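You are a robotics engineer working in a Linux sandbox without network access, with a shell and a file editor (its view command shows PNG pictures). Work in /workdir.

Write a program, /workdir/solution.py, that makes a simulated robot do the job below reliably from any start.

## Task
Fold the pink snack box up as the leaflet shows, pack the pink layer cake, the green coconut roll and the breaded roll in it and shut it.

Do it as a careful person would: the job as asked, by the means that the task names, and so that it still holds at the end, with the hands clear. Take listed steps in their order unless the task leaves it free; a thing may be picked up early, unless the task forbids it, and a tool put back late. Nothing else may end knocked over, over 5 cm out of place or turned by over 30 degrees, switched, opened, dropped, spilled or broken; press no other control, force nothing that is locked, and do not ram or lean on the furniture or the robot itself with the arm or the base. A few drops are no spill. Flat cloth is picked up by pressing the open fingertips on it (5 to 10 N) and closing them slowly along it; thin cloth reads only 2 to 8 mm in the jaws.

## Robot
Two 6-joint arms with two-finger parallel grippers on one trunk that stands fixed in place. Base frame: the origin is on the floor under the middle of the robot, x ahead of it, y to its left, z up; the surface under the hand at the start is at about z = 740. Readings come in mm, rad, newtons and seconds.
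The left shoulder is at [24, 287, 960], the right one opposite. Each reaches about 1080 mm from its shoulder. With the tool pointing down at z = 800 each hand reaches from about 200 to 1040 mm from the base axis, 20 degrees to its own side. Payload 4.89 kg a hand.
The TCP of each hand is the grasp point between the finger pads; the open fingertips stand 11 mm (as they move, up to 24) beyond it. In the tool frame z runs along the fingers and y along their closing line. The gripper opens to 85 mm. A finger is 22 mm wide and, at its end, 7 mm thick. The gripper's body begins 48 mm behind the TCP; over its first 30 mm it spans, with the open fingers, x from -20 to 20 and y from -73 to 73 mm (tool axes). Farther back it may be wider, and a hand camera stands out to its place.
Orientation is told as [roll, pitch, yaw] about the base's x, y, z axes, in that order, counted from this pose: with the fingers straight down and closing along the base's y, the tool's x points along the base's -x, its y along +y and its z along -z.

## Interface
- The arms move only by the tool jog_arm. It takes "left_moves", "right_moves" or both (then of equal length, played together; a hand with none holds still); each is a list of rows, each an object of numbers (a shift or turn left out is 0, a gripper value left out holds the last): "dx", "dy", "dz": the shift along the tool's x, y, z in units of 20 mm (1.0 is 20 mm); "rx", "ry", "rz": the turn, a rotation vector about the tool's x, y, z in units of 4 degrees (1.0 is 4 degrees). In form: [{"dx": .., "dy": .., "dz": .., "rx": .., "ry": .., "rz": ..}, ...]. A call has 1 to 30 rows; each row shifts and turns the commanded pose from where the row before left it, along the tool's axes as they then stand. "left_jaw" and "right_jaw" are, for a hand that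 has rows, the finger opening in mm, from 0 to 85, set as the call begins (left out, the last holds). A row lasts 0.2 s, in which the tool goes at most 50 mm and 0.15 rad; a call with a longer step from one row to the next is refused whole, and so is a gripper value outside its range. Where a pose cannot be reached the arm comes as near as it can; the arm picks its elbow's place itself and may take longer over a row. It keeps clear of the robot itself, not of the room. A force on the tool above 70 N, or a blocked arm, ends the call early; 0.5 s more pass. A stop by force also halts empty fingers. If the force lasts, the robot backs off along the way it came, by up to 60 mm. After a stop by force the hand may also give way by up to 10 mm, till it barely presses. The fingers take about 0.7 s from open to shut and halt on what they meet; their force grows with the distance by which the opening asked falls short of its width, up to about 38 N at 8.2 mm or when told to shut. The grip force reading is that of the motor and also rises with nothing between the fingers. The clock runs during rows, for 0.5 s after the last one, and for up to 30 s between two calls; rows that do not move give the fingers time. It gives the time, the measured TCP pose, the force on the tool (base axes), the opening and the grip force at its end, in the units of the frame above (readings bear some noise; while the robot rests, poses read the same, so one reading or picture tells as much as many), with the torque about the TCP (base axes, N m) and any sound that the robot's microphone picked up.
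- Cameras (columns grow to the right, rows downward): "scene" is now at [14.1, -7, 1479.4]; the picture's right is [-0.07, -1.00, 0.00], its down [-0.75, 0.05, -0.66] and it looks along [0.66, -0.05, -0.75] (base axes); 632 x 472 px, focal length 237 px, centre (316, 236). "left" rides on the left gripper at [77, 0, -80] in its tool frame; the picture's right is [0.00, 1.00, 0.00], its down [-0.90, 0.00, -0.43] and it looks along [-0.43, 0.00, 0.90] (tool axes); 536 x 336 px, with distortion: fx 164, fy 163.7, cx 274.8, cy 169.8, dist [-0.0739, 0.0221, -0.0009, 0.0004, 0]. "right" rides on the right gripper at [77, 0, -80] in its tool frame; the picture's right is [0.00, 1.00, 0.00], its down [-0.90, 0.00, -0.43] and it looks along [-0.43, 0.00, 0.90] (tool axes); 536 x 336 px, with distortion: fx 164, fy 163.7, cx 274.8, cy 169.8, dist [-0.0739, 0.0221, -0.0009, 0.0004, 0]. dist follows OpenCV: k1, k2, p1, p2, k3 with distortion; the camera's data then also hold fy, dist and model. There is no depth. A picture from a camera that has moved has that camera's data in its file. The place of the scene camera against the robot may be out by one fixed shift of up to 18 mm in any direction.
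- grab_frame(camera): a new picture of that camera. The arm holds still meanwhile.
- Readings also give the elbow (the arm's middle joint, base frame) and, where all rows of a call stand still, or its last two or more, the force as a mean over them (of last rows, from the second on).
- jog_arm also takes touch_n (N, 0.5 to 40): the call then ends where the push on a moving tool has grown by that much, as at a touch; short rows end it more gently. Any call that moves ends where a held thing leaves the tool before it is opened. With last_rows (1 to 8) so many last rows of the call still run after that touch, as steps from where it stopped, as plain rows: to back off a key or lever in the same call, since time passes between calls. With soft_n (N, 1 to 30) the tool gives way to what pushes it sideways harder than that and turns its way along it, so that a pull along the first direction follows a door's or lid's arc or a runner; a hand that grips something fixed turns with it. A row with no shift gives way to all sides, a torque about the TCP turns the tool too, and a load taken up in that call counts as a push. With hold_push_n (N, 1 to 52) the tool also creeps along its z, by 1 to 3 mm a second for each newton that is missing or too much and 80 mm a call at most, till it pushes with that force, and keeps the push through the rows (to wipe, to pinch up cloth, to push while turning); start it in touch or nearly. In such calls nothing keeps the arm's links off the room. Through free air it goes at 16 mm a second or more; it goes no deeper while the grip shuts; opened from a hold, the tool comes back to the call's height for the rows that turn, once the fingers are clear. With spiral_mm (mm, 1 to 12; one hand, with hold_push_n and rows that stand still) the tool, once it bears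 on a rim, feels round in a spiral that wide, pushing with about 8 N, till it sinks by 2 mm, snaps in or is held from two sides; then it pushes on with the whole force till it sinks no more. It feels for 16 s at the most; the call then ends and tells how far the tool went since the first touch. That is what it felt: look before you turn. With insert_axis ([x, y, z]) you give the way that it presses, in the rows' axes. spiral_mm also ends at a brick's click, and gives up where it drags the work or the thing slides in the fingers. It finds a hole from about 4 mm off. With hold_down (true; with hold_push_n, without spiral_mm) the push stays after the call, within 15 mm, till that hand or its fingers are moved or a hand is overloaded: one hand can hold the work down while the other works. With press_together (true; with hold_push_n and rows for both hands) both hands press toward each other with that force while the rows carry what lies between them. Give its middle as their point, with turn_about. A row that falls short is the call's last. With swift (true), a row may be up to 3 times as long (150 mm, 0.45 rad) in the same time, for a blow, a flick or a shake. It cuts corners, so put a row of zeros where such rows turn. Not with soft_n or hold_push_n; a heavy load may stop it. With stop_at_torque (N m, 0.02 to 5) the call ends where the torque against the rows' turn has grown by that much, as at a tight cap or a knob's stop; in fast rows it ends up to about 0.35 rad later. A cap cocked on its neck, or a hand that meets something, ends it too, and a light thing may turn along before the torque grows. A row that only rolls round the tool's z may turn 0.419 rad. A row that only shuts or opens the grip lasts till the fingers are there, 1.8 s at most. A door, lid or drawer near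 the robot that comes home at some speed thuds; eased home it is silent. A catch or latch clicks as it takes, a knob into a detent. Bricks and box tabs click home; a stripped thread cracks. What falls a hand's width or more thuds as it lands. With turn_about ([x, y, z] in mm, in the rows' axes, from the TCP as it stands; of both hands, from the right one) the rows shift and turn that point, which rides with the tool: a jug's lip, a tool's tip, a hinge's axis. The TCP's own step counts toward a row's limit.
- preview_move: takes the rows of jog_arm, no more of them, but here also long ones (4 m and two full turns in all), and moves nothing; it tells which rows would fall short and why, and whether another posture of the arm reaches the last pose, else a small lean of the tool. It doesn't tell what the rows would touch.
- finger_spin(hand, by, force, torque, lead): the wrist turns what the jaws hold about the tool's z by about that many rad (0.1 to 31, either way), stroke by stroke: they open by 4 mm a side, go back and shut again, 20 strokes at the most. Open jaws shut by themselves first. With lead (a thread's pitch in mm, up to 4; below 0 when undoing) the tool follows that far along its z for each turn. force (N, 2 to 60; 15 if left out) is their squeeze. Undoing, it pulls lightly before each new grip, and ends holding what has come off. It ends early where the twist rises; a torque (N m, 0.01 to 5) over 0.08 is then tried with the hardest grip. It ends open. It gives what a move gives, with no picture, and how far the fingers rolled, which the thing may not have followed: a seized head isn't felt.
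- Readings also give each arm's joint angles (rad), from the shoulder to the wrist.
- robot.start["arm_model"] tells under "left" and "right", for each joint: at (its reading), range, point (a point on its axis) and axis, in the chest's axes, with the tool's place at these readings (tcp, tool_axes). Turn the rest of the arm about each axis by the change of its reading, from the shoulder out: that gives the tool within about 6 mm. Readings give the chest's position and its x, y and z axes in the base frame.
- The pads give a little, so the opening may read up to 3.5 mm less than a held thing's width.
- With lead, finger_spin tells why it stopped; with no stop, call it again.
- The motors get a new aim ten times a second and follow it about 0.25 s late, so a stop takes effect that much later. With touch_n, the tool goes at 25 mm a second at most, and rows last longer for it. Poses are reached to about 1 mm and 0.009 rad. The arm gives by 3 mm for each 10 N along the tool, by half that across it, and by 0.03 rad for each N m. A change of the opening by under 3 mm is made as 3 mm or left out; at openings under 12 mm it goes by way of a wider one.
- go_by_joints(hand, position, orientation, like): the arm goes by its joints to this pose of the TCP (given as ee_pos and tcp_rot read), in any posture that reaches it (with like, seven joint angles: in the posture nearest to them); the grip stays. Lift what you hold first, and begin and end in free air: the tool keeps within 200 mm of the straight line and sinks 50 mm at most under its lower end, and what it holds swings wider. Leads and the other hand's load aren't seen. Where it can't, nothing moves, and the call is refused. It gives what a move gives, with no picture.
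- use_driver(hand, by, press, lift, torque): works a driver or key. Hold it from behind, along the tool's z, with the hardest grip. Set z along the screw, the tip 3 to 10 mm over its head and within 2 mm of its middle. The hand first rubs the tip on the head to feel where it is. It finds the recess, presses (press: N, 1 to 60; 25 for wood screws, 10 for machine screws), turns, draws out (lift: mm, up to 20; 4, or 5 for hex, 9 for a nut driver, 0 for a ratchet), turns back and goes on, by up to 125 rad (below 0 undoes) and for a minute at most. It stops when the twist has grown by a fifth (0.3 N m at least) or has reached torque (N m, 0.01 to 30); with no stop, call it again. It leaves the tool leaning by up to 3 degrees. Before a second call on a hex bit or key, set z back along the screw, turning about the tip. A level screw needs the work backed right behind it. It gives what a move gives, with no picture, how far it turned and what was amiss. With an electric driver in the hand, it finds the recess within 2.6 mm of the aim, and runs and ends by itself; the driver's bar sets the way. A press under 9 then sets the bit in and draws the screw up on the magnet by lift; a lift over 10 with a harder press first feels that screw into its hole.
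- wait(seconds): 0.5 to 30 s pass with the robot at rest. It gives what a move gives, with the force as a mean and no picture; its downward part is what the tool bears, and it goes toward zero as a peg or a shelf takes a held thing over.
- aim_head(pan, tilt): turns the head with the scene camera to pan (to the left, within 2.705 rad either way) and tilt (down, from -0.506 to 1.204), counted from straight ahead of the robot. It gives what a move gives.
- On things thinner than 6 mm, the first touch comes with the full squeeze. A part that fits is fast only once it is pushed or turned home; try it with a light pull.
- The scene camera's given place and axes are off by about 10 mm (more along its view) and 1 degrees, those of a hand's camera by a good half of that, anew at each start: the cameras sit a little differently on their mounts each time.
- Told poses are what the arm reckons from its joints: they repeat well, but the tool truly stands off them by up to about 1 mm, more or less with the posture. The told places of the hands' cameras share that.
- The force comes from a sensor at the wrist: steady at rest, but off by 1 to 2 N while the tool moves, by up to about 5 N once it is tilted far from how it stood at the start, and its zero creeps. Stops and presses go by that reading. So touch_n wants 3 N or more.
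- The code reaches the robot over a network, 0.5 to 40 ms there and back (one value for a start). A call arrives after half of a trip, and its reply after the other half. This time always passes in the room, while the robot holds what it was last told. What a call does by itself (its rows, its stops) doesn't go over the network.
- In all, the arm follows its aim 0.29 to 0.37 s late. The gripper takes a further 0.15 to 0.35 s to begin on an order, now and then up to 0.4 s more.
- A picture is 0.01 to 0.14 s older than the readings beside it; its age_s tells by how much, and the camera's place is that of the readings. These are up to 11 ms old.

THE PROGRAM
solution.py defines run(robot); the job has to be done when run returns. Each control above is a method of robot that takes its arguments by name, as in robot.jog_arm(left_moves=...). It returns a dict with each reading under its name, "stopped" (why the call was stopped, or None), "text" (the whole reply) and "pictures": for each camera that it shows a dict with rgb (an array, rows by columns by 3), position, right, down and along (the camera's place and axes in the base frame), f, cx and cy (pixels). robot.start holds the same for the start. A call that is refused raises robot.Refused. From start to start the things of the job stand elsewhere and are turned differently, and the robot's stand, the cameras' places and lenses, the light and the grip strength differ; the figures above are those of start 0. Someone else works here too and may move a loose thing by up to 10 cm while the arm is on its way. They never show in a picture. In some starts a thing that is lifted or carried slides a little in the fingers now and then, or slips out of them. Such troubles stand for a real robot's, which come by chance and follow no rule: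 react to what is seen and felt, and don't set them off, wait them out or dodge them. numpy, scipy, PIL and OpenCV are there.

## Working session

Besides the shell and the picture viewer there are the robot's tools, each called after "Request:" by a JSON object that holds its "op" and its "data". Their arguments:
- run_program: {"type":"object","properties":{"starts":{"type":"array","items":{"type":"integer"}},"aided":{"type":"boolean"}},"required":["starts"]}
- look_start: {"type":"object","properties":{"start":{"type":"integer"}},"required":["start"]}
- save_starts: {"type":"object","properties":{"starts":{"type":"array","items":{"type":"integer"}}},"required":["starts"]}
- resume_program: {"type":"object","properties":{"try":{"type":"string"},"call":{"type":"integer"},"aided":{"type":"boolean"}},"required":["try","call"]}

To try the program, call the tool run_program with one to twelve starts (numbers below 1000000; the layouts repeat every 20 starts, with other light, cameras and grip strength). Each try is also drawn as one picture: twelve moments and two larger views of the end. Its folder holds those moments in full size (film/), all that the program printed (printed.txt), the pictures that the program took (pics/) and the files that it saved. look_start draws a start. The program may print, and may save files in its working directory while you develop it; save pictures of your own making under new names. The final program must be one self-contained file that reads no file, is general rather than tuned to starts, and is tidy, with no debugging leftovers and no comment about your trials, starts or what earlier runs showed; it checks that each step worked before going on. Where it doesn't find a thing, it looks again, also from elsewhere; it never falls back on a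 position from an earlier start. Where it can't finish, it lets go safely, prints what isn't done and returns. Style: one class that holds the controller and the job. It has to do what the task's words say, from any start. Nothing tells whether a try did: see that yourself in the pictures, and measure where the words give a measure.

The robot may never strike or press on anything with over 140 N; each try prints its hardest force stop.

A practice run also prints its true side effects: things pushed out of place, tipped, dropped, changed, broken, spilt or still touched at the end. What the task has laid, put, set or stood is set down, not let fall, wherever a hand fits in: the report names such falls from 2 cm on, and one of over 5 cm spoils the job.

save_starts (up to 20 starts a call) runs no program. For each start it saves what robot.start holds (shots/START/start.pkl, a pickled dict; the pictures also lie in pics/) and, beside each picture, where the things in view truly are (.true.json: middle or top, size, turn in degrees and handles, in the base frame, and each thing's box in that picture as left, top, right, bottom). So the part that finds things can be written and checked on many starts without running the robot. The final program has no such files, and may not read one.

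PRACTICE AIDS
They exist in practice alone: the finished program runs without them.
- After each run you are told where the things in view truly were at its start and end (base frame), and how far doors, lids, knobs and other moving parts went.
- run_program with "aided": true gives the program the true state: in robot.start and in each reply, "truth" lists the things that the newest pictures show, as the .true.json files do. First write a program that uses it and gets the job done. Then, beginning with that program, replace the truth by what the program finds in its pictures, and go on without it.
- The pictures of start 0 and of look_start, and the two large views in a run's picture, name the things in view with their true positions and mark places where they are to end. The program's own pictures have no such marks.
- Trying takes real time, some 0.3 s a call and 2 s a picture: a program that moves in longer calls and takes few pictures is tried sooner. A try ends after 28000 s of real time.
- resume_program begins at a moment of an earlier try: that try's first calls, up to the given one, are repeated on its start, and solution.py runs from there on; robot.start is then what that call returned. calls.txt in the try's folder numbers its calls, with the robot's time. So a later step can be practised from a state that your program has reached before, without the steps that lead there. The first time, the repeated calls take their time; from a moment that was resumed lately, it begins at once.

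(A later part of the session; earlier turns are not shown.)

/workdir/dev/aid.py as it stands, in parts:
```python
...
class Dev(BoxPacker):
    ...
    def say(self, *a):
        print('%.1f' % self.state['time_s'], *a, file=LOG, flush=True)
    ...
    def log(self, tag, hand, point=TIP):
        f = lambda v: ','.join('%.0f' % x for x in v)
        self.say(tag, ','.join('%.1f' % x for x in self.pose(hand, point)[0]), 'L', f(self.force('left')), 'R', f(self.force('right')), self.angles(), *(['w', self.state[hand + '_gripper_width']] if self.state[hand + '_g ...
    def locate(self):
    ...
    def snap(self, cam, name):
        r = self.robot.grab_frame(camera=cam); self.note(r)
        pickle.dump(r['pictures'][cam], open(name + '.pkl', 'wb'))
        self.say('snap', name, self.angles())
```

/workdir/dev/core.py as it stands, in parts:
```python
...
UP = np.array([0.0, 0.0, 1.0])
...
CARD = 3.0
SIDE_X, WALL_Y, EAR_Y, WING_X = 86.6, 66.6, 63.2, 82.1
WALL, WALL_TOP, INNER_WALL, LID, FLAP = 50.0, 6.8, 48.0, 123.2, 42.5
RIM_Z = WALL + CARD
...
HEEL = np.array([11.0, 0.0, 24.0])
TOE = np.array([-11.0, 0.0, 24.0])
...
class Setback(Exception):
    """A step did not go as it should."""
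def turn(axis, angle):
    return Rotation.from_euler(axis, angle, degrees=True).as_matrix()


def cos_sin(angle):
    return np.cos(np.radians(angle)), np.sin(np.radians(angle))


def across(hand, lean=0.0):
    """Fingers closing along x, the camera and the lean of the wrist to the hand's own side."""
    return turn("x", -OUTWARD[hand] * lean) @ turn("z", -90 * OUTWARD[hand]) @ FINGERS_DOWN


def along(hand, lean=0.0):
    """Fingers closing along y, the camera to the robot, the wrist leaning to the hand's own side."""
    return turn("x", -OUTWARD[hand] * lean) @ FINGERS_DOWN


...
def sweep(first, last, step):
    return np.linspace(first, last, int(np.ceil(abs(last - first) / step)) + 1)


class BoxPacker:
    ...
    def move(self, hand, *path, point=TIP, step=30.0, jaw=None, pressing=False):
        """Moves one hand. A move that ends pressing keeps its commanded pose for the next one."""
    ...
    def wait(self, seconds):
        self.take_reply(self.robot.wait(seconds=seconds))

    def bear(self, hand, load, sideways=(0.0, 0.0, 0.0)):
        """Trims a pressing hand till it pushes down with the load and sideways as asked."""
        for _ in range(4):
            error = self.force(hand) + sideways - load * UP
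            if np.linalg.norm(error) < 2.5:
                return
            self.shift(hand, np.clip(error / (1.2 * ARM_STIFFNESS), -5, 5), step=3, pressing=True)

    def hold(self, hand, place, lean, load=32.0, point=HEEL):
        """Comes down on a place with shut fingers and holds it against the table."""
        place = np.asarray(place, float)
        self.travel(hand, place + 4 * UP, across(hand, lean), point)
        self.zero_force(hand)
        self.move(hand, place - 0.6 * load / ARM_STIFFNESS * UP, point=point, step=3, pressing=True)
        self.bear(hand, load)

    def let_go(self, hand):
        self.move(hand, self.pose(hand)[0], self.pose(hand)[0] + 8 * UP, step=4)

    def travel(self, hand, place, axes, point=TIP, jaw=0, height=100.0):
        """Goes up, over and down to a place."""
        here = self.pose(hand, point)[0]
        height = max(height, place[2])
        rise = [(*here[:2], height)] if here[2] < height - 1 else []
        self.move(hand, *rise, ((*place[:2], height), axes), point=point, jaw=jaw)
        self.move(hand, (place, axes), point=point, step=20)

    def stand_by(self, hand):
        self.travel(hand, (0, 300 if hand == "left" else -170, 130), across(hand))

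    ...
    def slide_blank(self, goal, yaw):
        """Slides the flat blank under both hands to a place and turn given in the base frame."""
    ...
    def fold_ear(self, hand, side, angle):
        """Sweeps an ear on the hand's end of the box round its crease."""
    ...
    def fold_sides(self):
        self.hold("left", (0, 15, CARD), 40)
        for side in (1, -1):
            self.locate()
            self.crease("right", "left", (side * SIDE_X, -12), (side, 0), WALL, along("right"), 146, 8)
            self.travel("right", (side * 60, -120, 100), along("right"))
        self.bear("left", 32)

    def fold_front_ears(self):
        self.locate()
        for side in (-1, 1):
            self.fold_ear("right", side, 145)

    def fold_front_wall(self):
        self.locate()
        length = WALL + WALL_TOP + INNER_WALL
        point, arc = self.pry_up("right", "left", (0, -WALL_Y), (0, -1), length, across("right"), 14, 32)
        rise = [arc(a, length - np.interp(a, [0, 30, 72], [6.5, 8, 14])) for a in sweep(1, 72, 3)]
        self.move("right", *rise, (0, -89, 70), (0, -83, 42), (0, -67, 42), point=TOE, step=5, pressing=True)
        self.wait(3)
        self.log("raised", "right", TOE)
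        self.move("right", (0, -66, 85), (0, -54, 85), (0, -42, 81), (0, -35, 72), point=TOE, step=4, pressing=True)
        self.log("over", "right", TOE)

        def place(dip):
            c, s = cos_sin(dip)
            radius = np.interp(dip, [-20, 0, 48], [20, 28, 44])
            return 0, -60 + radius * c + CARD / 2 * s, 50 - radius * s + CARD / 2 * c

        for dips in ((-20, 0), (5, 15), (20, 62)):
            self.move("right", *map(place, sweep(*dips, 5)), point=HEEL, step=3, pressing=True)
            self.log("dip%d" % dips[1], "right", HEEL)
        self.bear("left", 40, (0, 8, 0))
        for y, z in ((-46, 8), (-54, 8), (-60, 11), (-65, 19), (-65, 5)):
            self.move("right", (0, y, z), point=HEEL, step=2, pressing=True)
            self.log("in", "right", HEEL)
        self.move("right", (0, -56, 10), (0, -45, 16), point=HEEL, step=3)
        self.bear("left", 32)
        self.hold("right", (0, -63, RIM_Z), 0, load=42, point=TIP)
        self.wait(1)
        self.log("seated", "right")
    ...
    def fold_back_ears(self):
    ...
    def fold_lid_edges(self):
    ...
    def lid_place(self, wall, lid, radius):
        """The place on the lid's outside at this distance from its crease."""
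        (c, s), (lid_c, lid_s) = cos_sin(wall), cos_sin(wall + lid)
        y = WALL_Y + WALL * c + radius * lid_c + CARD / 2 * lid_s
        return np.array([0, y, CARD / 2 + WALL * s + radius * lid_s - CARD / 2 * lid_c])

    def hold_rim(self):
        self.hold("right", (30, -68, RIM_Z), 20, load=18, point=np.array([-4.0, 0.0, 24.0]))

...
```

Request:
{"op": "run_program", "data": {"starts": [0], "aided": true}}

```text
start 0: the program ran to its end; ended at 206 s after 75 calls; force stops 1, the hardest at 73 N; side effects: kue box is still touched; kue box inner is still touched; picture: runs/038_start0/film.png
truly, at the start (base frame, mm): pink snack box middle [639.0, 79.0, 741.0], turned 4.0 degrees; pink layer cake middle [565.0, -247.0, 754.0], turned -90.0 degrees; pink snack box inside top [639.0, 81.0, 743.0], turned 4.0 degrees; green coconut roll middle [640.0, -241.0, 755.0], turned -86.0 degrees; breaded roll middle [715.0, -236.0, 755.0], turned -82.0 degrees; pink snack box back wall middle [632.0, 171.0, 741.0], turned to -0.0 degrees (shut 90.0, open 0.0); pink snack box left side middle [528.0, 71.0, 741.0], turned to -0.0 degrees (shut 90.0, open 0.0); pink snack box left back ear middle [521.0, 162.0, 741.0], turned to 0.0 degrees (shut 90.0, open 0.0); pink snack box right side middle [751.0, 87.0, 741.0], turned to -0.0 degrees (shut 90.0, open 0.0); pink snack box right back ear middle [744.0, 178.0, 741.0], turned to 0.0 degrees (shut 90.0, open 0.0); pink snack box lid middle [626.0, 257.0, 741.0], turned to -0.0 degrees (shut 90.0, open 0.0); pink snack box front wall middle [646.0, -12.0, 741.0], turned to -0.0 degrees (shut 90.0, open 0.0); pink snack box wall top middle [648.0, -41.0, 741.0], turned to -0.0 degrees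 (shut 90.0, open 0.0); pink snack box left lid wing middle [525.0, 252.0, 741.0], turned to 0.0 degrees (shut 90.0, open 0.0); pink snack box right lid wing middle [726.0, 267.0, 741.0], turned to 0.0 degrees (shut 90.0, open 0.0); pink snack box left front ear middle [535.0, -21.0, 741.0], turned to -0.0 degrees (shut 90.0, open 0.0)
truly, at the end (base frame, mm): pink snack box middle [605.0, 72.0, 741.0], turned 3.0 degrees; pink layer cake middle [565.0, -247.0, 754.0], turned -90.0 degrees; pink snack box inside top [605.0, 74.0, 743.0], turned 3.0 degrees; green coconut roll middle [640.0, -241.0, 755.0], turned -86.0 degrees; breaded roll middle [715.0, -236.0, 755.0], turned -82.0 degrees; pink snack box inner wall middle [607.0, 37.0, 793.0], turned to 41.5 degrees (shut 90.0, open 0.0); pink snack box wall top middle [608.0, 10.0, 794.0], turned to 53.2 degrees (shut 90.0, open 0.0); pink snack box front wall middle [608.0, 7.0, 767.0], turned to 91.7 degrees (shut 90.0, open 0.0); pink snack box back wall middle [600.0, 164.0, 742.0], turned to 0.0 degrees (shut 90.0, open 0.0); pink snack box right front ear middle [669.0, 24.0, 769.0], turned to 113.0 degrees (shut 90.0, open 0.0); pink snack box left front ear middle [546.0, 18.0, 769.0], turned to 113.8 degrees (shut 90.0, open 0.0); pink snack box left side middle [517.0, 68.0, 767.0], turned to 85.3 degrees (shut 90.0, open 0.0); pink snack box right side middle [694.0, 77.0, 767.0], turned to 85.1 degrees (shut 90.0, open 0.0); pink snack box left back ear middle [508.0, 159.0, 766.0], turned to -7.4 degrees (shut 90.0, open 0.0); pink snack box right back ear middle [691.0, 168.0, 766.0], turned to -5.0 degrees (shut 90.0, open 0.0); pink snack box lid middle [596.0, 250.0, 742.0], turned to -0.0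 degrees (shut 90.0, open 0.0)
truly, parts that move: pink snack box back wall turns from 90 (shut) to 0 (open) degrees: -0 at the start, -0 to -0 on the way, 0 at the end; pink snack box left side turns from 90 (shut) to 0 (open) degrees: -0 at the start, -0 to 143.1 on the way, 85.3 at the end; pink snack box left back ear turns from 90 (shut) to 0 (open) degrees: 0 at the start, -19.5 to 0 on the way, -7.4 at the end; pink snack box right side turns from 90 (shut) to 0 (open) degrees: -0 at the start, -0 to 142.2 on the way, 85.1 at the end; pink snack box right back ear turns from 90 (shut) to 0 (open) degrees: 0 at the start, -16.9 to 0 on the way, -5 at the end; pink snack box lid turns from 90 (shut) to 0 (open) degrees: -0 at the start, -0 to -0 on the way, -0 at the end; pink snack box front wall turns from 90 (shut) to 0 (open) degrees: -0 at the start, -0 to 93.3 on the way, 91.7 at the end; pink snack box wall top turns from 90 (shut) to 0 (open) degrees: -0 at the start, -1.1 to 53.2 on the way, 53.2 at the end
```

```bash
cd /workdir; dev/pr
```

```text
/workdir/runs/038_start0
48.5 edge 136.8,-11.8,-0.2 L -5,1,34 R 15,3,5 (603,72,2)
53.0 pried 128.6,-11.9,28.1 L -6,1,35 R 12,1,2 RS=34 (603,71,1)
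55.2 set 145.8,-11.9,27.9 L -6,0,34 R -1,-0,0 RS=12
73.3 creased 54.6,-11.7,28.2 L -5,0,34 R 6,-1,5 RS=142 RBE=-17 RFE=-17
76.1 rest 105.1,-11.9,39.1 L -6,-2,34 R -0,0,-0 RS=84 RBE=-5 RFE=-5
90.5 edge -135.8,-11.5,-4.0 L 7,1,31 R -15,0,4 
95.0 pried -127,-12,25.5 L 7,1,31 R -12,2,3 LS=36
97.1 set -145.6,-12,28.0 L 6,1,32 R 1,1,0 LS=13
115.3 creased -53.3,-12.3,27.6 L 6,1,31 R -6,-2,4 LS=143 LBE=-20 LFE=-20
118.0 rest -104.6,-12.2,39.1 L 5,1,32 R 0,0,-0 LS=84 LBE=-7 LFE=-7
138.2 ear -52.6,-43.2,11.9 L 5,1,33 R -0,-1,1 LS=87 LFE=147 (605,72,3)
140.9 earrest -58.5,-89.5,11.6 L 4,2,33 R -0,1,-0 LS=80 LFE=86
156.2 ear 52.5,-43.5,12.8 L 4,2,33 R -1,0,0 RS=83 RFE=135
159.0 earrest 57.9,-89.9,12.3 L 3,2,34 R -0,1,-0 RS=81 RFE=78
167.8 edge 0.9,-171.3,-0.0 L 1,6,33 R -2,-16,10 (604,72,3)
172.0 pried 0.9,-154.8,52.7 L 0,5,34 R 1,-6,1 FW=18 WT=14 IW=13
173.9 set 0,-172.3,54.6 L 0,5,34 R 0,0,-1 FW=2 WT=-1 IW=-1
192.6 raised 0.5,-68.6,42.0 L 0,5,34 R 1,-2,-1 RS=78 LFE=90 RFE=91 FW=90 WT=15 IW=2
197.5 over 0.2,-36.3,73.8 L 1,5,34 R -1,-2,4 LFE=107 RFE=105 FW=93 WT=41 IW=11
200.8 dip0 1.6,-34.8,57.0 L 1,6,34 R -0,-7,13 LS=82 RS=82 LFE=116 RFE=113 WT=48 IW=38
202.7 dip15 2.3,-31.6,55.2 L 1,6,33 R -1,-12,25 LS=83 RS=83 WT=51 IW=39
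206.2 TEXT ['stopped in row 15 (right hand): the force on the tool passed its limit at 73 N (the readings are from after the stop); the commanded pose is now the
206.2 SETBACK stopped in row 15 (right hand): the force on the tool passed its limit at 73 N (the readings are from after the stop); the commanded pose is now the measured one
```

```bash
cd /workdir; grep -E ' 7[0-9]\.' runs/038*/calls.txt
dev/mk <<'EOF'
def run(robot):
    b = Dev(robot); b.locate()
    crease, out = np.array([SIDE_X, -12, 0.]), np.array([1., 0, 0]); point = HEEL
    def arc(angle, radius=42.5):
        c, s = cos_sin(angle)
        return crease + (radius * c + CARD / 2 * s) * out + (radius * s - CARD / 2 * c + 0.5) * UP
    def go(a0, a1): b.move('right', *map(arc, sweep(a0, a1, 8)), point=point, pressing=a1 > a0)
    go(140, 65); b.log('8s', 'right')
    for n in range(3):
        go(65, 146); b.wait(3); b.log('m', 'right'); go(146, 65); b.log('cyc', 'right')
    go(65, 146); b.wait(30); b.log('m', 'right'); go(146, 65); b.log('30', 'right')
    go(65, 146); b.wait(30); b.wait(30); b.wait(30); b.log('m', 'right'); go(146, 65); b.log('90', 'right')
    b.wait(30); b.log('later', 'right')
EOF
```

```text
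31 73.3 s wait
32 76.1 s jog_arm
33 78.4 s jog_arm
34 79.3 s jog_arm
```

Request:
{"op": "resume_program", "data": {"try": "038_start0", "call": 31, "aided": true}}

```text
start 0: the program ran to its end; ended at 271 s after 19 calls; force stops 0; side effects: kue box is still touched; picture: runs/039_start0/film.png
truly, at the start (base frame, mm): pink snack box middle [639.0, 79.0, 741.0], turned 4.0 degrees; pink layer cake middle [565.0, -247.0, 754.0], turned -90.0 degrees; pink snack box inside top [639.0, 81.0, 743.0], turned 4.0 degrees; green coconut roll middle [640.0, -241.0, 755.0], turned -86.0 degrees; breaded roll middle [715.0, -236.0, 755.0], turned -82.0 degrees; pink snack box back wall middle [632.0, 171.0, 741.0], turned to -0.0 degrees (shut 90.0, open 0.0); pink snack box left side middle [528.0, 71.0, 741.0], turned to -0.0 degrees (shut 90.0, open 0.0); pink snack box left back ear middle [521.0, 162.0, 741.0], turned to 0.0 degrees (shut 90.0, open 0.0); pink snack box right side middle [751.0, 87.0, 741.0], turned to -0.0 degrees (shut 90.0, open 0.0); pink snack box right back ear middle [744.0, 178.0, 741.0], turned to 0.0 degrees (shut 90.0, open 0.0); pink snack box lid middle [626.0, 257.0, 741.0], turned to -0.0 degrees (shut 90.0, open 0.0); pink snack box front wall middle [646.0, -12.0, 741.0], turned to -0.0 degrees (shut 90.0, open 0.0); pink snack box wall top middle [648.0, -41.0, 741.0], turned to -0.0 degrees (shut 90.0, open 0.0); pink snack box left lid wing middle [525.0, 252.0, 741.0], turned to 0.0 degrees (shut 90.0, open 0.0); pink snack box right lid wing middle [726.0, 267.0, 741.0], turned to 0.0 degrees (shut 90.0, open 0.0); pink snack box left front ear middle [535.0, -21.0, 741.0], turned to -0.0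 degrees (shut 90.0, open 0.0)
truly, at the end (base frame, mm): pink snack box middle [604.0, 72.0, 741.0], turned 1.0 degrees; pink layer cake middle [565.0, -247.0, 754.0], turned -90.0 degrees; pink snack box inside top [604.0, 73.0, 743.0], turned 1.0 degrees; green coconut roll middle [640.0, -241.0, 755.0], turned -86.0 degrees; breaded roll middle [715.0, -236.0, 755.0], turned -82.0 degrees; pink snack box right side middle [692.0, 73.0, 767.0], turned to 85.1 degrees (shut 90.0, open 0.0); pink snack box back wall middle [602.0, 164.0, 741.0], turned to 0.0 degrees (shut 90.0, open 0.0); pink snack box right front ear middle [698.0, -19.0, 766.0], turned to -7.7 degrees (shut 90.0, open 0.0); pink snack box right back ear middle [695.0, 164.0, 766.0], turned to -7.7 degrees (shut 90.0, open 0.0); pink snack box left side middle [492.0, 70.0, 742.0], turned to 0.0 degrees (shut 90.0, open 0.0); pink snack box front wall middle [605.0, -20.0, 741.0], turned to -0.0 degrees (shut 90.0, open 0.0); pink snack box left back ear middle [491.0, 161.0, 742.0], turned to 0.0 degrees (shut 90.0, open 0.0); pink snack box wall top middle [606.0, -48.0, 741.0], turned to -0.0 degrees (shut 90.0, open 0.0); pink snack box lid middle [601.0, 250.0, 741.0], turned to -0.0 degrees (shut 90.0, open 0.0); pink snack box left front ear middle [494.0, -22.0, 742.0], turned to -0.0 degrees (shut 90.0, open 0.0); pink snack box inner wall middle [606.0, -76.0, 741.0], turned to 0.0 degrees (shut 90.0, open 0.0)
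truly, parts that move: pink snack box back wall turns from 90 (shut) to 0 (open) degrees: -0 at the start, -0 to -0 on the way, 0 at the end; pink snack box left side turns from 90 (shut) to 0 (open) degrees: -0 at the start, -0 to -0 on the way, 0 at the end; pink snack box left back ear turns from 90 (shut) to 0 (open) degrees: 0 at the start, 0 to 0 on the way, 0 at the end; pink snack box right side turns from 90 (shut) to 0 (open) degrees: -0 at the start, -0 to 142.7 on the way, 85.1 at the end; pink snack box right back ear turns from 90 (shut) to 0 (open) degrees: 0 at the start, -18.7 to 0 on the way, -7.7 at the end; pink snack box lid turns from 90 (shut) to 0 (open) degrees: -0 at the start, -0 to -0 on the way, -0 at the end; pink snack box front wall turns from 90 (shut) to 0 (open) degrees: -0 at the start, -0 to -0 on the way, -0 at the end; pink snack box wall top turns from 90 (shut) to 0 (open) degrees: -0 at the start, -0 to -0 on the way, -0 at the end
```

```bash
cd /workdir; dev/pr
```

```text
/workdir/runs/039_start0
76.3 8s 115.5,-12.7,35.6 L -6,-1,34 R -1,1,-0 RS=84 RBE=-5 RFE=-5 (603,71,1)
82.9 m 65.3,-11.2,28.0 L -6,-1,34 R 7,-0,4 RS=143 RBE=-18 RFE=-18
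86.0 cyc 116.7,-11.4,38.4 L -5,-1,34 R -1,0,0 RS=85 RBE=-6 RFE=-6
92.7 m 65.9,-11.8,27.9 L -5,-1,34 R 7,0,3 RS=142 RBE=-18 RFE=-18
95.8 cyc 116.5,-11.7,38.8 L -5,-1,33 R -1,1,-0 RS=85 RBE=-7 RFE=-7
102.5 m 66.2,-12.3,27.4 L -5,-1,34 R 7,1,4 RS=143 RBE=-18 RFE=-18
105.6 cyc 117,-12.2,38.5 L -5,-1,34 R -1,1,0 RS=85 RBE=-7 RFE=-7
139.2 m 66,-12.3,27.6 L -5,-1,34 R 6,-0,4 RS=143 RBE=-19 RFE=-19 (603,72,1)
142.3 30 117.3,-11.6,37.7 L -5,-1,33 R -0,1,0 RS=85 RBE=-8 RFE=-8
237.1 m 65.3,-12.6,28.1 L -5,-0,34 R 6,1,5 RS=142 RBE=-18 RFE=-18
240.2 90 116.3,-12.2,39.0 L -5,-0,34 R -1,1,0 RS=85 RBE=-8 RFE=-8
270.7 later 116.6,-12.4,38.6 L -3,-1,33 R -1,0,-0 (604,72,1)
```

```bash
cd /workdir; python3 - <<'EOF'
s=open('dev/core.py').read()
a=s.index('        self.move("right", (0, -66, 85)'); b=s.index('        self.bear("left", 40')
s=s[:a]+'''
        def place(dip, radius):
            c, s = cos_sin(dip)
            return 0, -63 + radius * c + CARD / 2 * s, 54 - radius * s + CARD / 2 * c

        self.move("right", *[place(dip, 42) for dip in sweep(-95, -40, 6)], point=TOE, step=5, pressing=True)
        self.log("over", "right", TOE)
        for dip in (-25, -12, -2):
            self.move("right", place(dip, 40), point=TOE, step=3, pressing=True)
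            self.log("dip%d" % dip, "right", TOE)
        for dip, radius in ((12, 19), (25, 21), (40, 34), (55, 48), (62, 50)):
            self.move("right", place(dip, radius), point=HEEL, step=2, pressing=True)
            self.log("dip%d" % dip, "right", HEEL)
'''+s[b:]
import re
for t in ('edge','pried','ear'):
    s=re.sub(r' *self.log\("%s".*\n'%t,'',s)
open('dev/core.py','w').write(s)
EOF
cat > dev/run_a.py <<'EOF'
def run(robot):
    b = Dev(robot); b.locate()
    dx = b.truth['leaflet']['centre'][0] - 924 if 'leaflet' in b.truth else 0
    dy = b.truth['leaflet']['centre'][1] - 40 if 'leaflet' in b.truth else 0
    try:
        b.slide_blank((595 + dx, 70 + dy), 0); b.locate(); b.stand_by('right')
        b.fold_sides(); b.fold_front_ears(); b.fold_front_wall(); b.fold_back_ears(); b.fold_lid_edges()
    except Setback as e: b.say('SETBACK', e)
EOF
dev/mk < dev/run_a.py
```

```text
(no output)
```

Request:
{"op": "run_program", "data": {"starts": [0], "aided": true}}

```text
start 0: the program ran to its end; ended at 234 s after 94 calls; force stops 0; side effects: kue box is still touched; kue box inner is still touched; picture: runs/040_start0/film.png
truly, at the start (base frame, mm): pink snack box middle [639.0, 79.0, 741.0], turned 4.0 degrees; pink layer cake middle [565.0, -247.0, 754.0], turned -90.0 degrees; pink snack box inside top [639.0, 81.0, 743.0], turned 4.0 degrees; green coconut roll middle [640.0, -241.0, 755.0], turned -86.0 degrees; breaded roll middle [715.0, -236.0, 755.0], turned -82.0 degrees; pink snack box back wall middle [632.0, 171.0, 741.0], turned to -0.0 degrees (shut 90.0, open 0.0); pink snack box left side middle [528.0, 71.0, 741.0], turned to -0.0 degrees (shut 90.0, open 0.0); pink snack box left back ear middle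 [521.0, 162.0, 741.0], turned to 0.0 degrees (shut 90.0, open 0.0); pink snack box right side middle [751.0, 87.0, 741.0], turned to -0.0 degrees (shut 90.0, open 0.0); pink snack box right back ear middle [744.0, 178.0, 741.0], turned to 0.0 degrees (shut 90.0, open 0.0); pink snack box lid middle [626.0, 257.0, 741.0], turned to -0.0 degrees (shut 90.0, open 0.0); pink snack box front wall middle [646.0, -12.0, 741.0], turned to -0.0 degrees (shut 90.0, open 0.0); pink snack box wall top middle [648.0, -41.0, 741.0], turned to -0.0 degrees (shut 90.0, open 0.0); pink snack box left lid wing middle [525.0, 252.0, 741.0], turned to 0.0 degrees (shut 90.0, open 0.0); pink snack box right lid wing middle [726.0, 267.0, 741.0], turned to 0.0 degrees (shut 90.0, open 0.0); pink snack box left front ear middle [535.0, -21.0, 741.0], turned to -0.0 degrees (shut 90.0, open 0.0)
truly, at the end (base frame, mm): pink snack box middle [606.0, 70.0, 741.0], turned 4.0 degrees; pink layer cake middle [565.0, -247.0, 754.0], turned -90.0 degrees; pink snack box inside top [606.0, 71.0, 743.0], turned 4.0 degrees; green coconut roll middle [640.0, -241.0, 755.0], turned -86.0 degrees; breaded roll middle [715.0, -236.0, 755.0], turned -82.0 degrees; pink snack box inner wall middle [611.0, -3.0, 792.0], turned to 86.8 degrees (shut 90.0, open 0.0); pink snack box wall top middle [613.0, -27.0, 785.0], turned to 31.8 degrees (shut 90.0, open 0.0); pink snack box front wall middle [612.0, -12.0, 762.0], turned to 52.6 degrees (shut 90.0, open 0.0); pink snack box back wall middle [600.0, 161.0, 742.0], turned to 0.1 degrees (shut 90.0, open 0.0); pink snack box left front ear middle [552.0, 3.0, 768.0], turned to 91.3 degrees (shut 90.0, open 0.0); pink snack box right front ear middle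 [669.0, 8.0, 768.0], turned to 85.6 degrees (shut 90.0, open 0.0); pink snack box left side middle [518.0, 64.0, 767.0], turned to 86.6 degrees (shut 90.0, open 0.0); pink snack box right side middle [694.0, 76.0, 767.0], turned to 87.6 degrees (shut 90.0, open 0.0); pink snack box right back ear middle [688.0, 167.0, 766.0], turned to -0.9 degrees (shut 90.0, open 0.0); pink snack box left back ear middle [508.0, 154.0, 766.0], turned to -7.9 degrees (shut 90.0, open 0.0); pink snack box lid middle [594.0, 248.0, 742.0], turned to -0.1 degrees (shut 90.0, open 0.0)
truly, parts that move: pink snack box back wall turns from 90 (shut) to 0 (open) degrees: -0 at the start, -0 to 0.1 on the way, 0.1 at the end; pink snack box left side turns from 90 (shut) to 0 (open) degrees: -0 at the start, -0 to 143.3 on the way, 86.6 at the end; pink snack box left back ear turns from 90 (shut) to 0 (open) degrees: 0 at the start, -20.1 to 0 on the way, -7.9 at the end; pink snack box right side turns from 90 (shut) to 0 (open) degrees: -0 at the start, -0 to 141.8 on the way, 87.6 at the end; pink snack box right back ear turns from 90 (shut) to 0 (open) degrees: 0 at the start, -15 to 0 on the way, -0.9 at the end; pink snack box lid turns from 90 (shut) to 0 (open) degrees: -0 at the start, -0.1 to -0 on the way, -0.1 at the end; pink snack box front wall turns from 90 (shut) to 0 (open) degrees: -0 at the start, -0 to 92.5 on the way, 52.6 at the end; pink snack box wall top turns from 90 (shut) to 0 (open) degrees: -0 at the start, -1 to 60.5 on the way, 31.8 at the end
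```

```bash
cd /workdir; dev/pr | tail -n +8
```

```text
138.3 earrest -58.1,-89.8,11.3 L 5,3,32 R -0,-0,-1 LS=81 LFE=88 (607,72,4)
156.3 earrest 58.8,-90.3,11.6 L 4,3,32 R -1,0,-0 RFE=78 (606,72,4)
171.0 set -0,-172.6,54.2 L 0,5,34 R 1,1,-1 FW=2 WT=-1
189.7 raised -0.5,-68,40.9 L -0,5,34 R -1,-4,0 RS=79 LFE=92 RFE=92 FW=91 WT=16 IW=2
194.6 over 0.6,-32.1,82.8 L -0,5,34 R 1,-2,2 LFE=105 RFE=102 FW=92 WT=36 IW=11
196.2 dip-25 0.3,-26.7,73.4 L -0,4,34 R 2,0,4 RS=80 RFE=103 WT=49 IW=12
197.7 dip-12 0.1,-23.8,65.8 L 0,4,33 R -1,-3,6 RS=81 RFE=105 WT=53 IW=20
199.0 dip-2 0.1,-23.2,59.4 L 0,4,33 R -2,-3,7 LFE=104 RFE=104 WT=46 IW=38
200.3 dip12 0.2,-45.2,57.0 L 1,4,33 R -2,-6,14 LS=82 RS=82 WT=45 IW=43
201.6 dip25 0.2,-45.1,56.3 L 1,4,33 R -4,-9,23 WT=46
203.9 dip40 2.3,-39.8,53.8 L 2,5,32 R -5,-15,43 LS=83 RS=83 WT=45 IW=52
206.4 dip55 -0,-33.8,14.8 L -0,4,34 R -0,3,1 LS=86 RS=86 LFE=89 RFE=89 FW=88 WT=50 IW=95
208.0 dip62 0.3,-37.7,10.2 L -0,4,34 R 0,3,2 IW=101
210.8 in -0.2,-44.4,6.4 L 1,-7,39 R 2,6,-0 LS=87 RS=87 FW=89 IW=110
212.5 in -0.5,-53.4,6.2 L 1,-7,39 R 1,4,-1 LS=87 RS=87 FW=90 WT=52 IW=120
214.0 in -0.8,-56.6,8.1 L 0,-7,39 R 2,12,-1 WT=54 IW=122
215.7 in -1.4,-60.3,16.1 L 0,-10,39 R 0,16,-0 WT=55 IW=123 (606,70,4)
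217.8 in -0.4,-60.2,14.1 L 1,-11,37 R -4,15,19 WT=60 IW=118
231.8 seated 0.6,-58.9,52.5 L 2,-1,30 R 2,3,41 LS=91 RS=91 LFE=109 RFE=106 FW=54 WT=28 IW=94
234.1 SETBACK the tabs did not click home
```

```bash
cd /workdir; python3 - <<'EOF'
s=open('dev/core.py').read()
s=s.replace('along("right"), 146, 8)','along("right"), 153, 8)').replace('self.fold_ear("right", side, 145)','self.fold_ear("right", side, 156)')
s=s.replace('((12, 19), (25, 21), (40, 34), (55, 48), (62, 50))','((-3, 42), (5, 41), (15, 41), (30, 43), (50, 48), (62, 50))')
s=s.replace('for dip in (-25, -12, -2):','for dip in (-20, -4):')
import re
for t in ('set',):
    s=re.sub(r' *self.log\("%s".*\n'%t,'',s)
open('dev/core.py','w').write(s)
EOF
dev/mk < dev/run_a.py
```

```text
(no output)
```

Request:
{"op": "run_program", "data": {"starts": [0], "aided": true}}

```text
start 0: the program ran to its end; ended at 431 s after 177 calls; force stops 0; side effects: none; picture: runs/041_start0/film.png
truly, at the start (base frame, mm): pink snack box middle [639.0, 79.0, 741.0], turned 4.0 degrees; pink layer cake middle [565.0, -247.0, 754.0], turned -90.0 degrees; pink snack box inside top [639.0, 81.0, 743.0], turned 4.0 degrees; green coconut roll middle [640.0, -241.0, 755.0], turned -86.0 degrees; breaded roll middle [715.0, -236.0, 755.0], turned -82.0 degrees; pink snack box back wall middle [632.0, 171.0, 741.0], turned to -0.0 degrees (shut 90.0, open 0.0); pink snack box left side middle [528.0, 71.0, 741.0], turned to -0.0 degrees (shut 90.0, open 0.0); pink snack box left back ear middle [521.0, 162.0, 741.0], turned to 0.0 degrees (shut 90.0, open 0.0); pink snack box right side middle [751.0, 87.0, 741.0], turned to -0.0 degrees (shut 90.0, open 0.0); pink snack box right back ear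 middle [744.0, 178.0, 741.0], turned to 0.0 degrees (shut 90.0, open 0.0); pink snack box lid middle [626.0, 257.0, 741.0], turned to -0.0 degrees (shut 90.0, open 0.0); pink snack box front wall middle [646.0, -12.0, 741.0], turned to -0.0 degrees (shut 90.0, open 0.0); pink snack box wall top middle [648.0, -41.0, 741.0], turned to -0.0 degrees (shut 90.0, open 0.0); pink snack box left lid wing middle [525.0, 252.0, 741.0], turned to 0.0 degrees (shut 90.0, open 0.0); pink snack box right lid wing middle [726.0, 267.0, 741.0], turned to 0.0 degrees (shut 90.0, open 0.0); pink snack box left front ear middle [535.0, -21.0, 741.0], turned to -0.0 degrees (shut 90.0, open 0.0)
truly, at the end (base frame, mm): pink snack box middle [604.0, 71.0, 742.0], turned 2.0 degrees; pink layer cake middle [565.0, -247.0, 754.0], turned -90.0 degrees; pink snack box inside top [604.0, 73.0, 743.0], turned 2.0 degrees; green coconut roll middle [640.0, -241.0, 755.0], turned -86.0 degrees; breaded roll middle [715.0, -236.0, 755.0], turned -82.0 degrees; pink snack box lid middle [599.0, 249.0, 741.0], turned to 0.0 degrees (shut 90.0, open 0.0); pink snack box back wall middle [601.0, 163.0, 742.0], turned to -0.0 degrees (shut 90.0, open 0.0); pink snack box left lid wing middle [518.0, 250.0, 760.0], turned to 94.8 degrees (shut 90.0, open 0.0); pink snack box right lid wing middle [679.0, 254.0, 760.0], turned to 95.4 degrees (shut 90.0, open 0.0); pink snack box lid flap middle [597.0, 320.0, 760.0], turned to 63.4 degrees (shut 90.0, open 0.0); pink snack box left back ear middle [544.0, 130.0, 767.0], turned to 95.1 degrees (shut 90.0, open 0.0); pink snack box right back ear middle [661.0, 133.0, 767.0], turned to 94.7 degrees (shut 90.0, open 0.0); pink snack box left side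 middle [517.0, 69.0, 767.0], turned to 89.7 degrees (shut 90.0, open 0.0); pink snack box right side middle [691.0, 73.0, 767.0], turned to 89.4 degrees (shut 90.0, open 0.0); pink snack box inner wall middle [605.0, 11.0, 767.0], turned to 88.3 degrees (shut 90.0, open 0.0); pink snack box wall top middle [606.0, 7.0, 791.0], turned to 90.9 degrees (shut 90.0, open 0.0)
truly, parts that move: pink snack box back wall turns from 90 (shut) to 0 (open) degrees: -0 at the start, -0 to -0 on the way, -0 at the end; pink snack box left side turns from 90 (shut) to 0 (open) degrees: -0 at the start, -0 to 149.1 on the way, 89.7 at the end; pink snack box left back ear turns from 90 (shut) to 0 (open) degrees: 0 at the start, -38.2 to 162.2 on the way, 95.1 at the end; pink snack box right side turns from 90 (shut) to 0 (open) degrees: -0 at the start, -0 to 147.2 on the way, 89.4 at the end; pink snack box right back ear turns from 90 (shut) to 0 (open) degrees: 0 at the start, -29.5 to 161.6 on the way, 94.7 at the end; pink snack box lid turns from 90 (shut) to 0 (open) degrees: -0 at the start, -0 to -0 on the way, 0 at the end; pink snack box front wall turns from 90 (shut) to 0 (open) degrees: -0 at the start, -0 to 91.2 on the way, 89.4 at the end; pink snack box wall top turns from 90 (shut) to 0 (open) degrees: -0 at the start, -0 to 91 on the way, 90.9 at the end
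```

```bash
cd /workdir; dev/pr
```

```text
/workdir/runs/041_start0
72.5 creased 52.9,-12.1,24.8 L -6,-1,32 R 7,-1,7 RS=147 RBE=-30 RFE=-30 (603,71,1)
75.6 rest 102.7,-12.5,39.7 L -6,-1,33 R -1,-0,-0 RS=87 RBE=-14 RFE=-14
115.7 creased -50.7,-12.2,23.7 L 5,-1,32 R -6,-1,7 LS=149 LBE=-38 LFE=-38 (604,71,1)
118.6 rest -101.7,-12.7,40.0 L 4,-1,33 R 1,-1,0 LS=88 LBE=-19 LFE=-19
141.8 earrest -55.5,-86.5,12.2 L 1,-0,34 R -0,-0,-1 LS=82 LFE=89
160.2 earrest 55.3,-86,11.9 L 1,-0,34 R 0,-1,-0 RS=83 RFE=91
193.7 raised 0,-67.3,41.9 L 0,5,34 R -0,-3,1 LFE=92 FW=91 WT=17 IW=2
198.6 over -0.3,-31.8,82.8 L 0,5,34 R 0,-1,3 LFE=96 RFE=97 WT=38 IW=11
200.3 dip-20 -0,-25,70.6 L 0,4,33 R -0,1,4 LS=82 LFE=99 RFE=98 FW=91 WT=55 IW=12
201.8 dip-4 0,-22.1,60.0 L 1,4,33 R -1,-0,5 LS=84 RFE=99 WT=60 IW=23
205.1 dip-3 -0.3,-21,59.1 L 0,4,34 R -0,-1,2 LS=84 RS=84 LFE=102 RFE=102 WT=64 IW=21
206.4 dip5 -0.3,-20.6,55.0 L 1,4,33 R -1,-1,6 WT=63 IW=27
208.0 dip15 -0.3,-21.6,48.8 L 0,4,33 R -3,-1,8 LFE=100 RFE=100 WT=56 IW=44
209.9 dip30 0.1,-23.4,36.5 L 0,4,33 R 1,1,4 LS=86 RS=87 LFE=95 RFE=96 WT=64 IW=54
212.4 dip50 0.3,-29.1,20.5 L 0,4,34 R 1,1,2 LS=88 RS=88 LFE=93 RFE=93 FW=90 WT=82 IW=56
214.3 dip62 0,-36.9,11.8 L -0,4,34 R 1,3,2 LFE=90 RFE=90 FW=88 WT=88 IW=64
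218.1 in -0.7,-44.5,9.0 L -1,-9,39 R 1,4,0 WT=89 IW=73
219.6 in -1,-48.7,9.1 L -1,-9,39 R -0,13,1 WT=81 IW=86
221.1 in -0.4,-56.4,9.8 L -1,-9,39 R 0,12,-0 FW=90 WT=70 IW=107
222.8 in -1.5,-59.1,15.8 L -1,-9,39 R 2,17,-3 IW=110
224.9 TEXT ['heard: click, click']
224.9 in -1.2,-59.1,13.8 L 1,-10,38 R -4,14,17 WT=81 IW=99
238.7 seated -0.5,-61.8,52.2 L 2,-1,32 R 1,-1,42 LS=89 RS=89 FW=90 WT=91 IW=88
276.4 earrest -54,83.6,11.7 L -1,-2,1 R 1,1,18 LBE=95 FW=89 (604,71,2)
295.0 earrest 54.7,83.9,12.3 L -1,-2,1 R 1,1,19 RBE=95
346.9 creased -49.7,199.4,14.6 L -1,1,2 R 4,0,30 LW=160 (604,71,1)
349.8 rest -93,199.5,33.4 L 0,-0,0 R 4,-0,30 LW=95
388.4 creased 50.1,200.7,14.3 L 2,0,2 R -6,-1,32 RW=161 (604,71,2)
391.3 rest 92.2,200.6,33.6 L -1,1,-0 R -7,-1,32 RW=95
421.4 creased -0.1,226.5,32.8 L -1,3,1 R 0,-5,30 FL=115
423.9 rest 0.2,263.7,25.4 L 0,-0,1 R -0,-5,30 FL=63
```

```bash
cd /workdir; python3 - <<'EOF'
s=open('dev/core.py').read()
s=s.replace('''            self.fold_ear("right", side, 156)
''','''            self.fold_ear("right", side, 156)
            square_up = ((120, -90), (120, -50), (SIDE_X + 11, -50), (120, -50))
            self.move("right", *[(side * x, y, 30) for x, y in square_up], step=8)
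            self.log("square", "right")
''')
a=s.index('    def hold_rim')
s=s[:a]+'''    def hold_rim(self, overhang):
        """Holds the box by the front wall's outer top edge, the fingertip reaching in over it."""
        self.hold("right", (0, -WALL_Y - CARD / 2, RIM_Z), 20, load=18, point=TOE + (overhang, 0, 0))

    def raise_back_wall(self):
        self.locate()
        self.hold_rim(9)

        def arc(angle, radius):
            return (0, WALL_Y, CARD / 2) + turn("x", angle) @ (0, radius, 7.5)

        self.travel("left", arc(0, 200), across("left", 22), TOE)
        self.move("left", *[arc(a, 173 - a / 12) for a in sweep(0, 62, 2)], point=TOE, step=7, pressing=True)
        self.wait(4)
        self.log("lifted", "left", TOE)
        self.move("left", *[arc(a, 199 - a / 2) for a in sweep(58, 10, 4)], point=TOE)
        self.log("back", "left", TOE)
        flank = 25 * np.array([0, *cos_sin(55)])
        self.move("left", ((0, 255, 15), across("left", 35)), (0, 208, 15), point=TOE, step=8)
        self.log("under", "left", TOE)
        for a in ((11, 9), (17, 14), (23, 19), (31, 24)):
            self.move("left", self.lid_place(*a, LID) - flank, point=TOE, step=6, pressing=True)
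            self.log("up", "left", TOE)
        for a in ((38, 28), (45, 32), (53, 34), (62, 36), (72, 38), (81, 38), (90, 38)):
            self.move("left", self.lid_place(*a, 98), point=TOE, step=6, pressing=True)
            self.log("up", "left", TOE)
        self.wait(5)
'''
open('dev/core.py','w').write(s)
EOF
dev/mk <<'EOF'
def run(robot):
    b = Dev(robot); b.locate()
    try:
        b.raise_back_wall()
        for a in ((75, 34), (60, 28), (48, 22), (40, 18)):
            b.move("left", b.lid_place(*a, 98), point=TOE, step=8); b.log("back", "left", TOE)
        b.let_go('right'); b.stand_by('right'); b.snap('right', 'a'); b.snap('scene', 's')
    except Setback as e: b.say('SETBACK', e)
EOF
```

```text
(no output)
```

Request:
{"op": "resume_program", "data": {"try": "041_start0", "call": 177, "aided": true}}

```text
start 0: the program ran to its end; ended at 462 s after 12 calls; force stops 1, the hardest at 78 N; side effects: kue box roll is still touched; kue box flap is still touched; picture: runs/042_start0/film.png
truly, at the start (base frame, mm): pink snack box middle [639.0, 79.0, 741.0], turned 4.0 degrees; pink layer cake middle [565.0, -247.0, 754.0], turned -90.0 degrees; pink snack box inside top [639.0, 81.0, 743.0], turned 4.0 degrees; green coconut roll middle [640.0, -241.0, 755.0], turned -86.0 degrees; breaded roll middle [715.0, -236.0, 755.0], turned -82.0 degrees; pink snack box back wall middle [632.0, 171.0, 741.0], turned to -0.0 degrees (shut 90.0, open 0.0); pink snack box left side middle [528.0, 71.0, 741.0], turned to -0.0 degrees (shut 90.0, open 0.0); pink snack box left back ear middle [521.0, 162.0, 741.0], turned to 0.0 degrees (shut 90.0, open 0.0); pink snack box right side middle [751.0, 87.0, 741.0], turned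 to -0.0 degrees (shut 90.0, open 0.0); pink snack box right back ear middle [744.0, 178.0, 741.0], turned to 0.0 degrees (shut 90.0, open 0.0); pink snack box lid middle [626.0, 257.0, 741.0], turned to -0.0 degrees (shut 90.0, open 0.0); pink snack box front wall middle [646.0, -12.0, 741.0], turned to -0.0 degrees (shut 90.0, open 0.0); pink snack box wall top middle [648.0, -41.0, 741.0], turned to -0.0 degrees (shut 90.0, open 0.0); pink snack box left lid wing middle [525.0, 252.0, 741.0], turned to 0.0 degrees (shut 90.0, open 0.0); pink snack box right lid wing middle [726.0, 267.0, 741.0], turned to 0.0 degrees (shut 90.0, open 0.0); pink snack box left front ear middle [535.0, -21.0, 741.0], turned to -0.0 degrees (shut 90.0, open 0.0)
truly, at the end (base frame, mm): pink snack box middle [607.0, 54.0, 742.0], turned 1.0 degrees; pink layer cake middle [565.0, -247.0, 754.0], turned -90.0 degrees; pink snack box inside top [607.0, 55.0, 743.0], turned 1.0 degrees; green coconut roll middle [640.0, -241.0, 755.0], turned -86.0 degrees; breaded roll middle [715.0, -236.0, 755.0], turned -82.0 degrees; pink snack box wall top middle [608.0, -10.0, 791.0], turned to 90.8 degrees (shut 90.0, open 0.0); pink snack box lid flap middle [602.0, 305.0, 759.0], turned to 56.1 degrees (shut 90.0, open 0.0); pink snack box front wall middle [608.0, -13.0, 767.0], turned to 89.7 degrees (shut 90.0, open 0.0); pink snack box inner wall middle [608.0, -6.0, 767.0], turned to 88.3 degrees (shut 90.0, open 0.0); pink snack box left front ear middle [551.0, -10.0, 767.0], turned to 90.1 degrees (shut 90.0, open 0.0); pink snack box right front ear middle [665.0, -8.0, 767.0], turned to 90.2 degrees (shut 90.0, open 0.0); pink snack box lid middle [604.0, 232.0, 741.0], turned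 to 0.0 degrees (shut 90.0, open 0.0); pink snack box left side middle [520.0, 52.0, 767.0], turned to 89.7 degrees (shut 90.0, open 0.0); pink snack box right side middle [694.0, 55.0, 767.0], turned to 89.4 degrees (shut 90.0, open 0.0); pink snack box left lid wing middle [523.0, 233.0, 760.0], turned to 94.7 degrees (shut 90.0, open 0.0); pink snack box right lid wing middle [684.0, 236.0, 760.0], turned to 95.4 degrees (shut 90.0, open 0.0)
truly, parts that move: pink snack box back wall turns from 90 (shut) to 0 (open) degrees: -0 at the start, -0.1 to -0 on the way, -0.1 at the end; pink snack box left side turns from 90 (shut) to 0 (open) degrees: -0 at the start, -0 to 149.1 on the way, 89.7 at the end; pink snack box left back ear turns from 90 (shut) to 0 (open) degrees: 0 at the start, -38.2 to 162.2 on the way, 95 at the end; pink snack box right side turns from 90 (shut) to 0 (open) degrees: -0 at the start, -0 to 147.2 on the way, 89.4 at the end; pink snack box right back ear turns from 90 (shut) to 0 (open) degrees: 0 at the start, -29.5 to 161.6 on the way, 94.7 at the end; pink snack box lid turns from 90 (shut) to 0 (open) degrees: -0 at the start, -0 to 41.4 on the way, 0 at the end; pink snack box front wall turns from 90 (shut) to 0 (open) degrees: -0 at the start, -0 to 91.2 on the way, 89.7 at the end; pink snack box wall top turns from 90 (shut) to 0 (open) degrees: -0 at the start, -0 to 91 on the way, 90.8 at the end
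```

```bash
cd /workdir; dev/pr
```

```text
/workdir/runs/042_start0
455.4 lifted 0.3,139.5,154.0 L -0,0,0 R -1,-1,16 LS=90 RS=89 LBE=95 RBE=95 LFE=90 RFE=90 LID=11 FW=89 WT=91 IW=88 FL=63 (604,70,1)
459.6 back 0.3,256.9,43.1 L 1,1,1 R -1,-1,17 LID=2 LW=95 RW=95 FL=61
461.9 TEXT ['stopped in row 10 (left hand): the force on the tool passed its limit at 78 N (the readings are from after the stop); the commanded pose is now the 
461.9 SETBACK stopped in row 10 (left hand): the force on the tool passed its limit at 78 N (the readings are from after the stop); the commanded pose is now the measured one
```

```bash
cd /workdir; python3 - <<'EOF'
s=open('dev/core.py').read()
a=s.index('    def raise_back_wall')
s=s[:a]+'''    def raise_back_wall(self):
        self.locate()
        self.hold_rim(9)

        def arc(angle, radius):
            return (0, WALL_Y + WALL, CARD / 2) + turn("x", angle) @ (0, radius, 7.5)

        self.travel("left", arc(0, LID + 27), across("left", 22), TOE)
        self.move("left", *[arc(a, LID - 1) for a in sweep(0, 40, 2)], point=TOE, step=7, pressing=True)
        self.wait(5)
        self.log("lifted", "left", TOE)
        self.move("left", *[arc(a, LID + 36 - a) for a in sweep(36, 8, 4)], point=TOE)
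        self.log("back", "left", TOE)
        if self.truth['pink snack box lid']['now'] < 12: raise Setback('low')
        flank = 25 * np.array([0, *cos_sin(55)])
        self.move("left", ((0, 262, 15), across("left", 35)), (0, 222, 15), point=TOE, step=8)
        self.log("under", "left", TOE)
        for a in ((0, 22), (0, 32), (10, 35), (20, 35)):
            self.move("left", self.lid_place(*a, LID) - flank, point=TOE, step=6, pressing=True)
            self.log("up", "left", TOE)
        for a in sweep(30, 90, 12):
            self.move("left", self.lid_place(a, 36, 98), point=TOE, step=6, pressing=True)
            self.log("up", "left", TOE)
        self.wait(5)
'''
open('dev/core.py','w').write(s)
EOF
dev/mk <<'EOF'
def run(robot):
    b = Dev(robot); b.locate()
    try:
        b.raise_back_wall()
        for a in ((75, 34), (60, 28), (48, 22), (40, 18)):
            b.move("left", b.lid_place(*a, 98), point=TOE, step=8); b.log("back", "left", TOE)
        b.let_go('right'); b.stand_by('right'); b.snap('right', 'a'); b.snap('scene', 's')
    except Setback as e: b.say('SETBACK', e)
EOF
```

```text
(no output)
```

Request:
{"op": "resume_program", "data": {"try": "041_start0", "call": 177, "aided": true}}

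```text
start 0: the program ran to its end; ended at 492 s after 31 calls; force stops 0; side effects: none; picture: runs/043_start0/film.png
truly, at the start (base frame, mm): pink snack box middle [639.0, 79.0, 741.0], turned 4.0 degrees; pink layer cake middle [565.0, -247.0, 754.0], turned -90.0 degrees; pink snack box inside top [639.0, 81.0, 743.0], turned 4.0 degrees; green coconut roll middle [640.0, -241.0, 755.0], turned -86.0 degrees; breaded roll middle [715.0, -236.0, 755.0], turned -82.0 degrees; pink snack box back wall middle [632.0, 171.0, 741.0], turned to -0.0 degrees (shut 90.0, open 0.0); pink snack box left side middle [528.0, 71.0, 741.0], turned to -0.0 degrees (shut 90.0, open 0.0); pink snack box left back ear middle [521.0, 162.0, 741.0], turned to 0.0 degrees (shut 90.0, open 0.0); pink snack box right side middle [751.0, 87.0, 741.0], turned to -0.0 degrees (shut 90.0, open 0.0); pink snack box right back ear middle [744.0, 178.0, 741.0], turned to 0.0 degrees (shut 90.0, open 0.0); pink snack box lid middle [626.0, 257.0, 741.0], turned to -0.0 degrees (shut 90.0, open 0.0); pink snack box front wall middle [646.0, -12.0, 741.0], turned to -0.0 degrees (shut 90.0, open 0.0); pink snack box wall top middle [648.0, -41.0, 741.0], turned to -0.0 degrees (shut 90.0, open 0.0); pink snack box left lid wing middle [525.0, 252.0, 741.0], turned to 0.0 degrees (shut 90.0, open 0.0); pink snack box right lid wing middle [726.0, 267.0, 741.0], turned to 0.0 degrees (shut 90.0, open 0.0); pink snack box left front ear middle [535.0, -21.0, 741.0], turned to -0.0 degrees (shut 90.0, open 0.0)
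truly, at the end (base frame, mm): pink snack box middle [605.0, 71.0, 742.0], turned 1.0 degrees; pink layer cake middle [565.0, -247.0, 754.0], turned -90.0 degrees; pink snack box inside top [604.0, 72.0, 743.0], turned 1.0 degrees; green coconut roll middle [640.0, -241.0, 755.0], turned -86.0 degrees; breaded roll middle [715.0, -236.0, 755.0], turned -82.0 degrees; pink snack box lid flap middle [601.0, 207.0, 906.0], turned to 63.4 degrees (shut 90.0, open 0.0); pink snack box lid middle [601.0, 196.0, 834.0], turned to 20.5 degrees (shut 90.0, open 0.0); pink snack box left lid wing middle [521.0, 178.0, 844.0], turned to 94.7 degrees (shut 90.0, open 0.0); pink snack box right lid wing middle [682.0, 182.0, 844.0], turned to 95.4 degrees (shut 90.0, open 0.0); pink snack box back wall middle [602.0, 155.0, 760.0], turned to 46.2 degrees (shut 90.0, open 0.0); pink snack box wall top middle [606.0, 7.0, 791.0], turned to 90.9 degrees (shut 90.0, open 0.0); pink snack box front wall middle [606.0, 4.0, 767.0], turned to 89.4 degrees (shut 90.0, open 0.0); pink snack box left back ear middle [544.0, 130.0, 767.0], turned to 95.0 degrees (shut 90.0, open 0.0); steel cake dish middle [640.0, -241.0, 744.0], turned -86.0 degrees; pink snack box left side middle [518.0, 68.0, 767.0], turned to 89.7 degrees (shut 90.0, open 0.0); pink snack box right side middle [691.0, 73.0, 767.0], turned to 89.4 degrees (shut 90.0, open 0.0)
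truly, parts that move: pink snack box back wall turns from 90 (shut) to 0 (open) degrees: -0 at the start, -0.2 to 90.1 on the way, 46.2 at the end; pink snack box left side turns from 90 (shut) to 0 (open) degrees: -0 at the start, -0 to 89.7 on the way, 89.7 at the end; pink snack box left back ear turns from 90 (shut) to 0 (open) degrees: 0 at the start, 0 to 95.1 on the way, 95 at the end; pink snack box right side turns from 90 (shut) to 0 (open) degrees: -0 at the start, -0 to 89.4 on the way, 89.4 at the end; pink snack box right back ear turns from 90 (shut) to 0 (open) degrees: 0 at the start, 0 to 94.7 on the way, 94.7 at the end; pink snack box lid turns from 90 (shut) to 0 (open) degrees: -0 at the start, -0 to 40.9 on the way, 20.5 at the end; pink snack box front wall turns from 90 (shut) to 0 (open) degrees: -0 at the start, -0 to 89.4 on the way, 89.4 at the end; pink snack box wall top turns from 90 (shut) to 0 (open) degrees: -0 at the start, -0 to 90.9 on the way, 90.9 at the end
```

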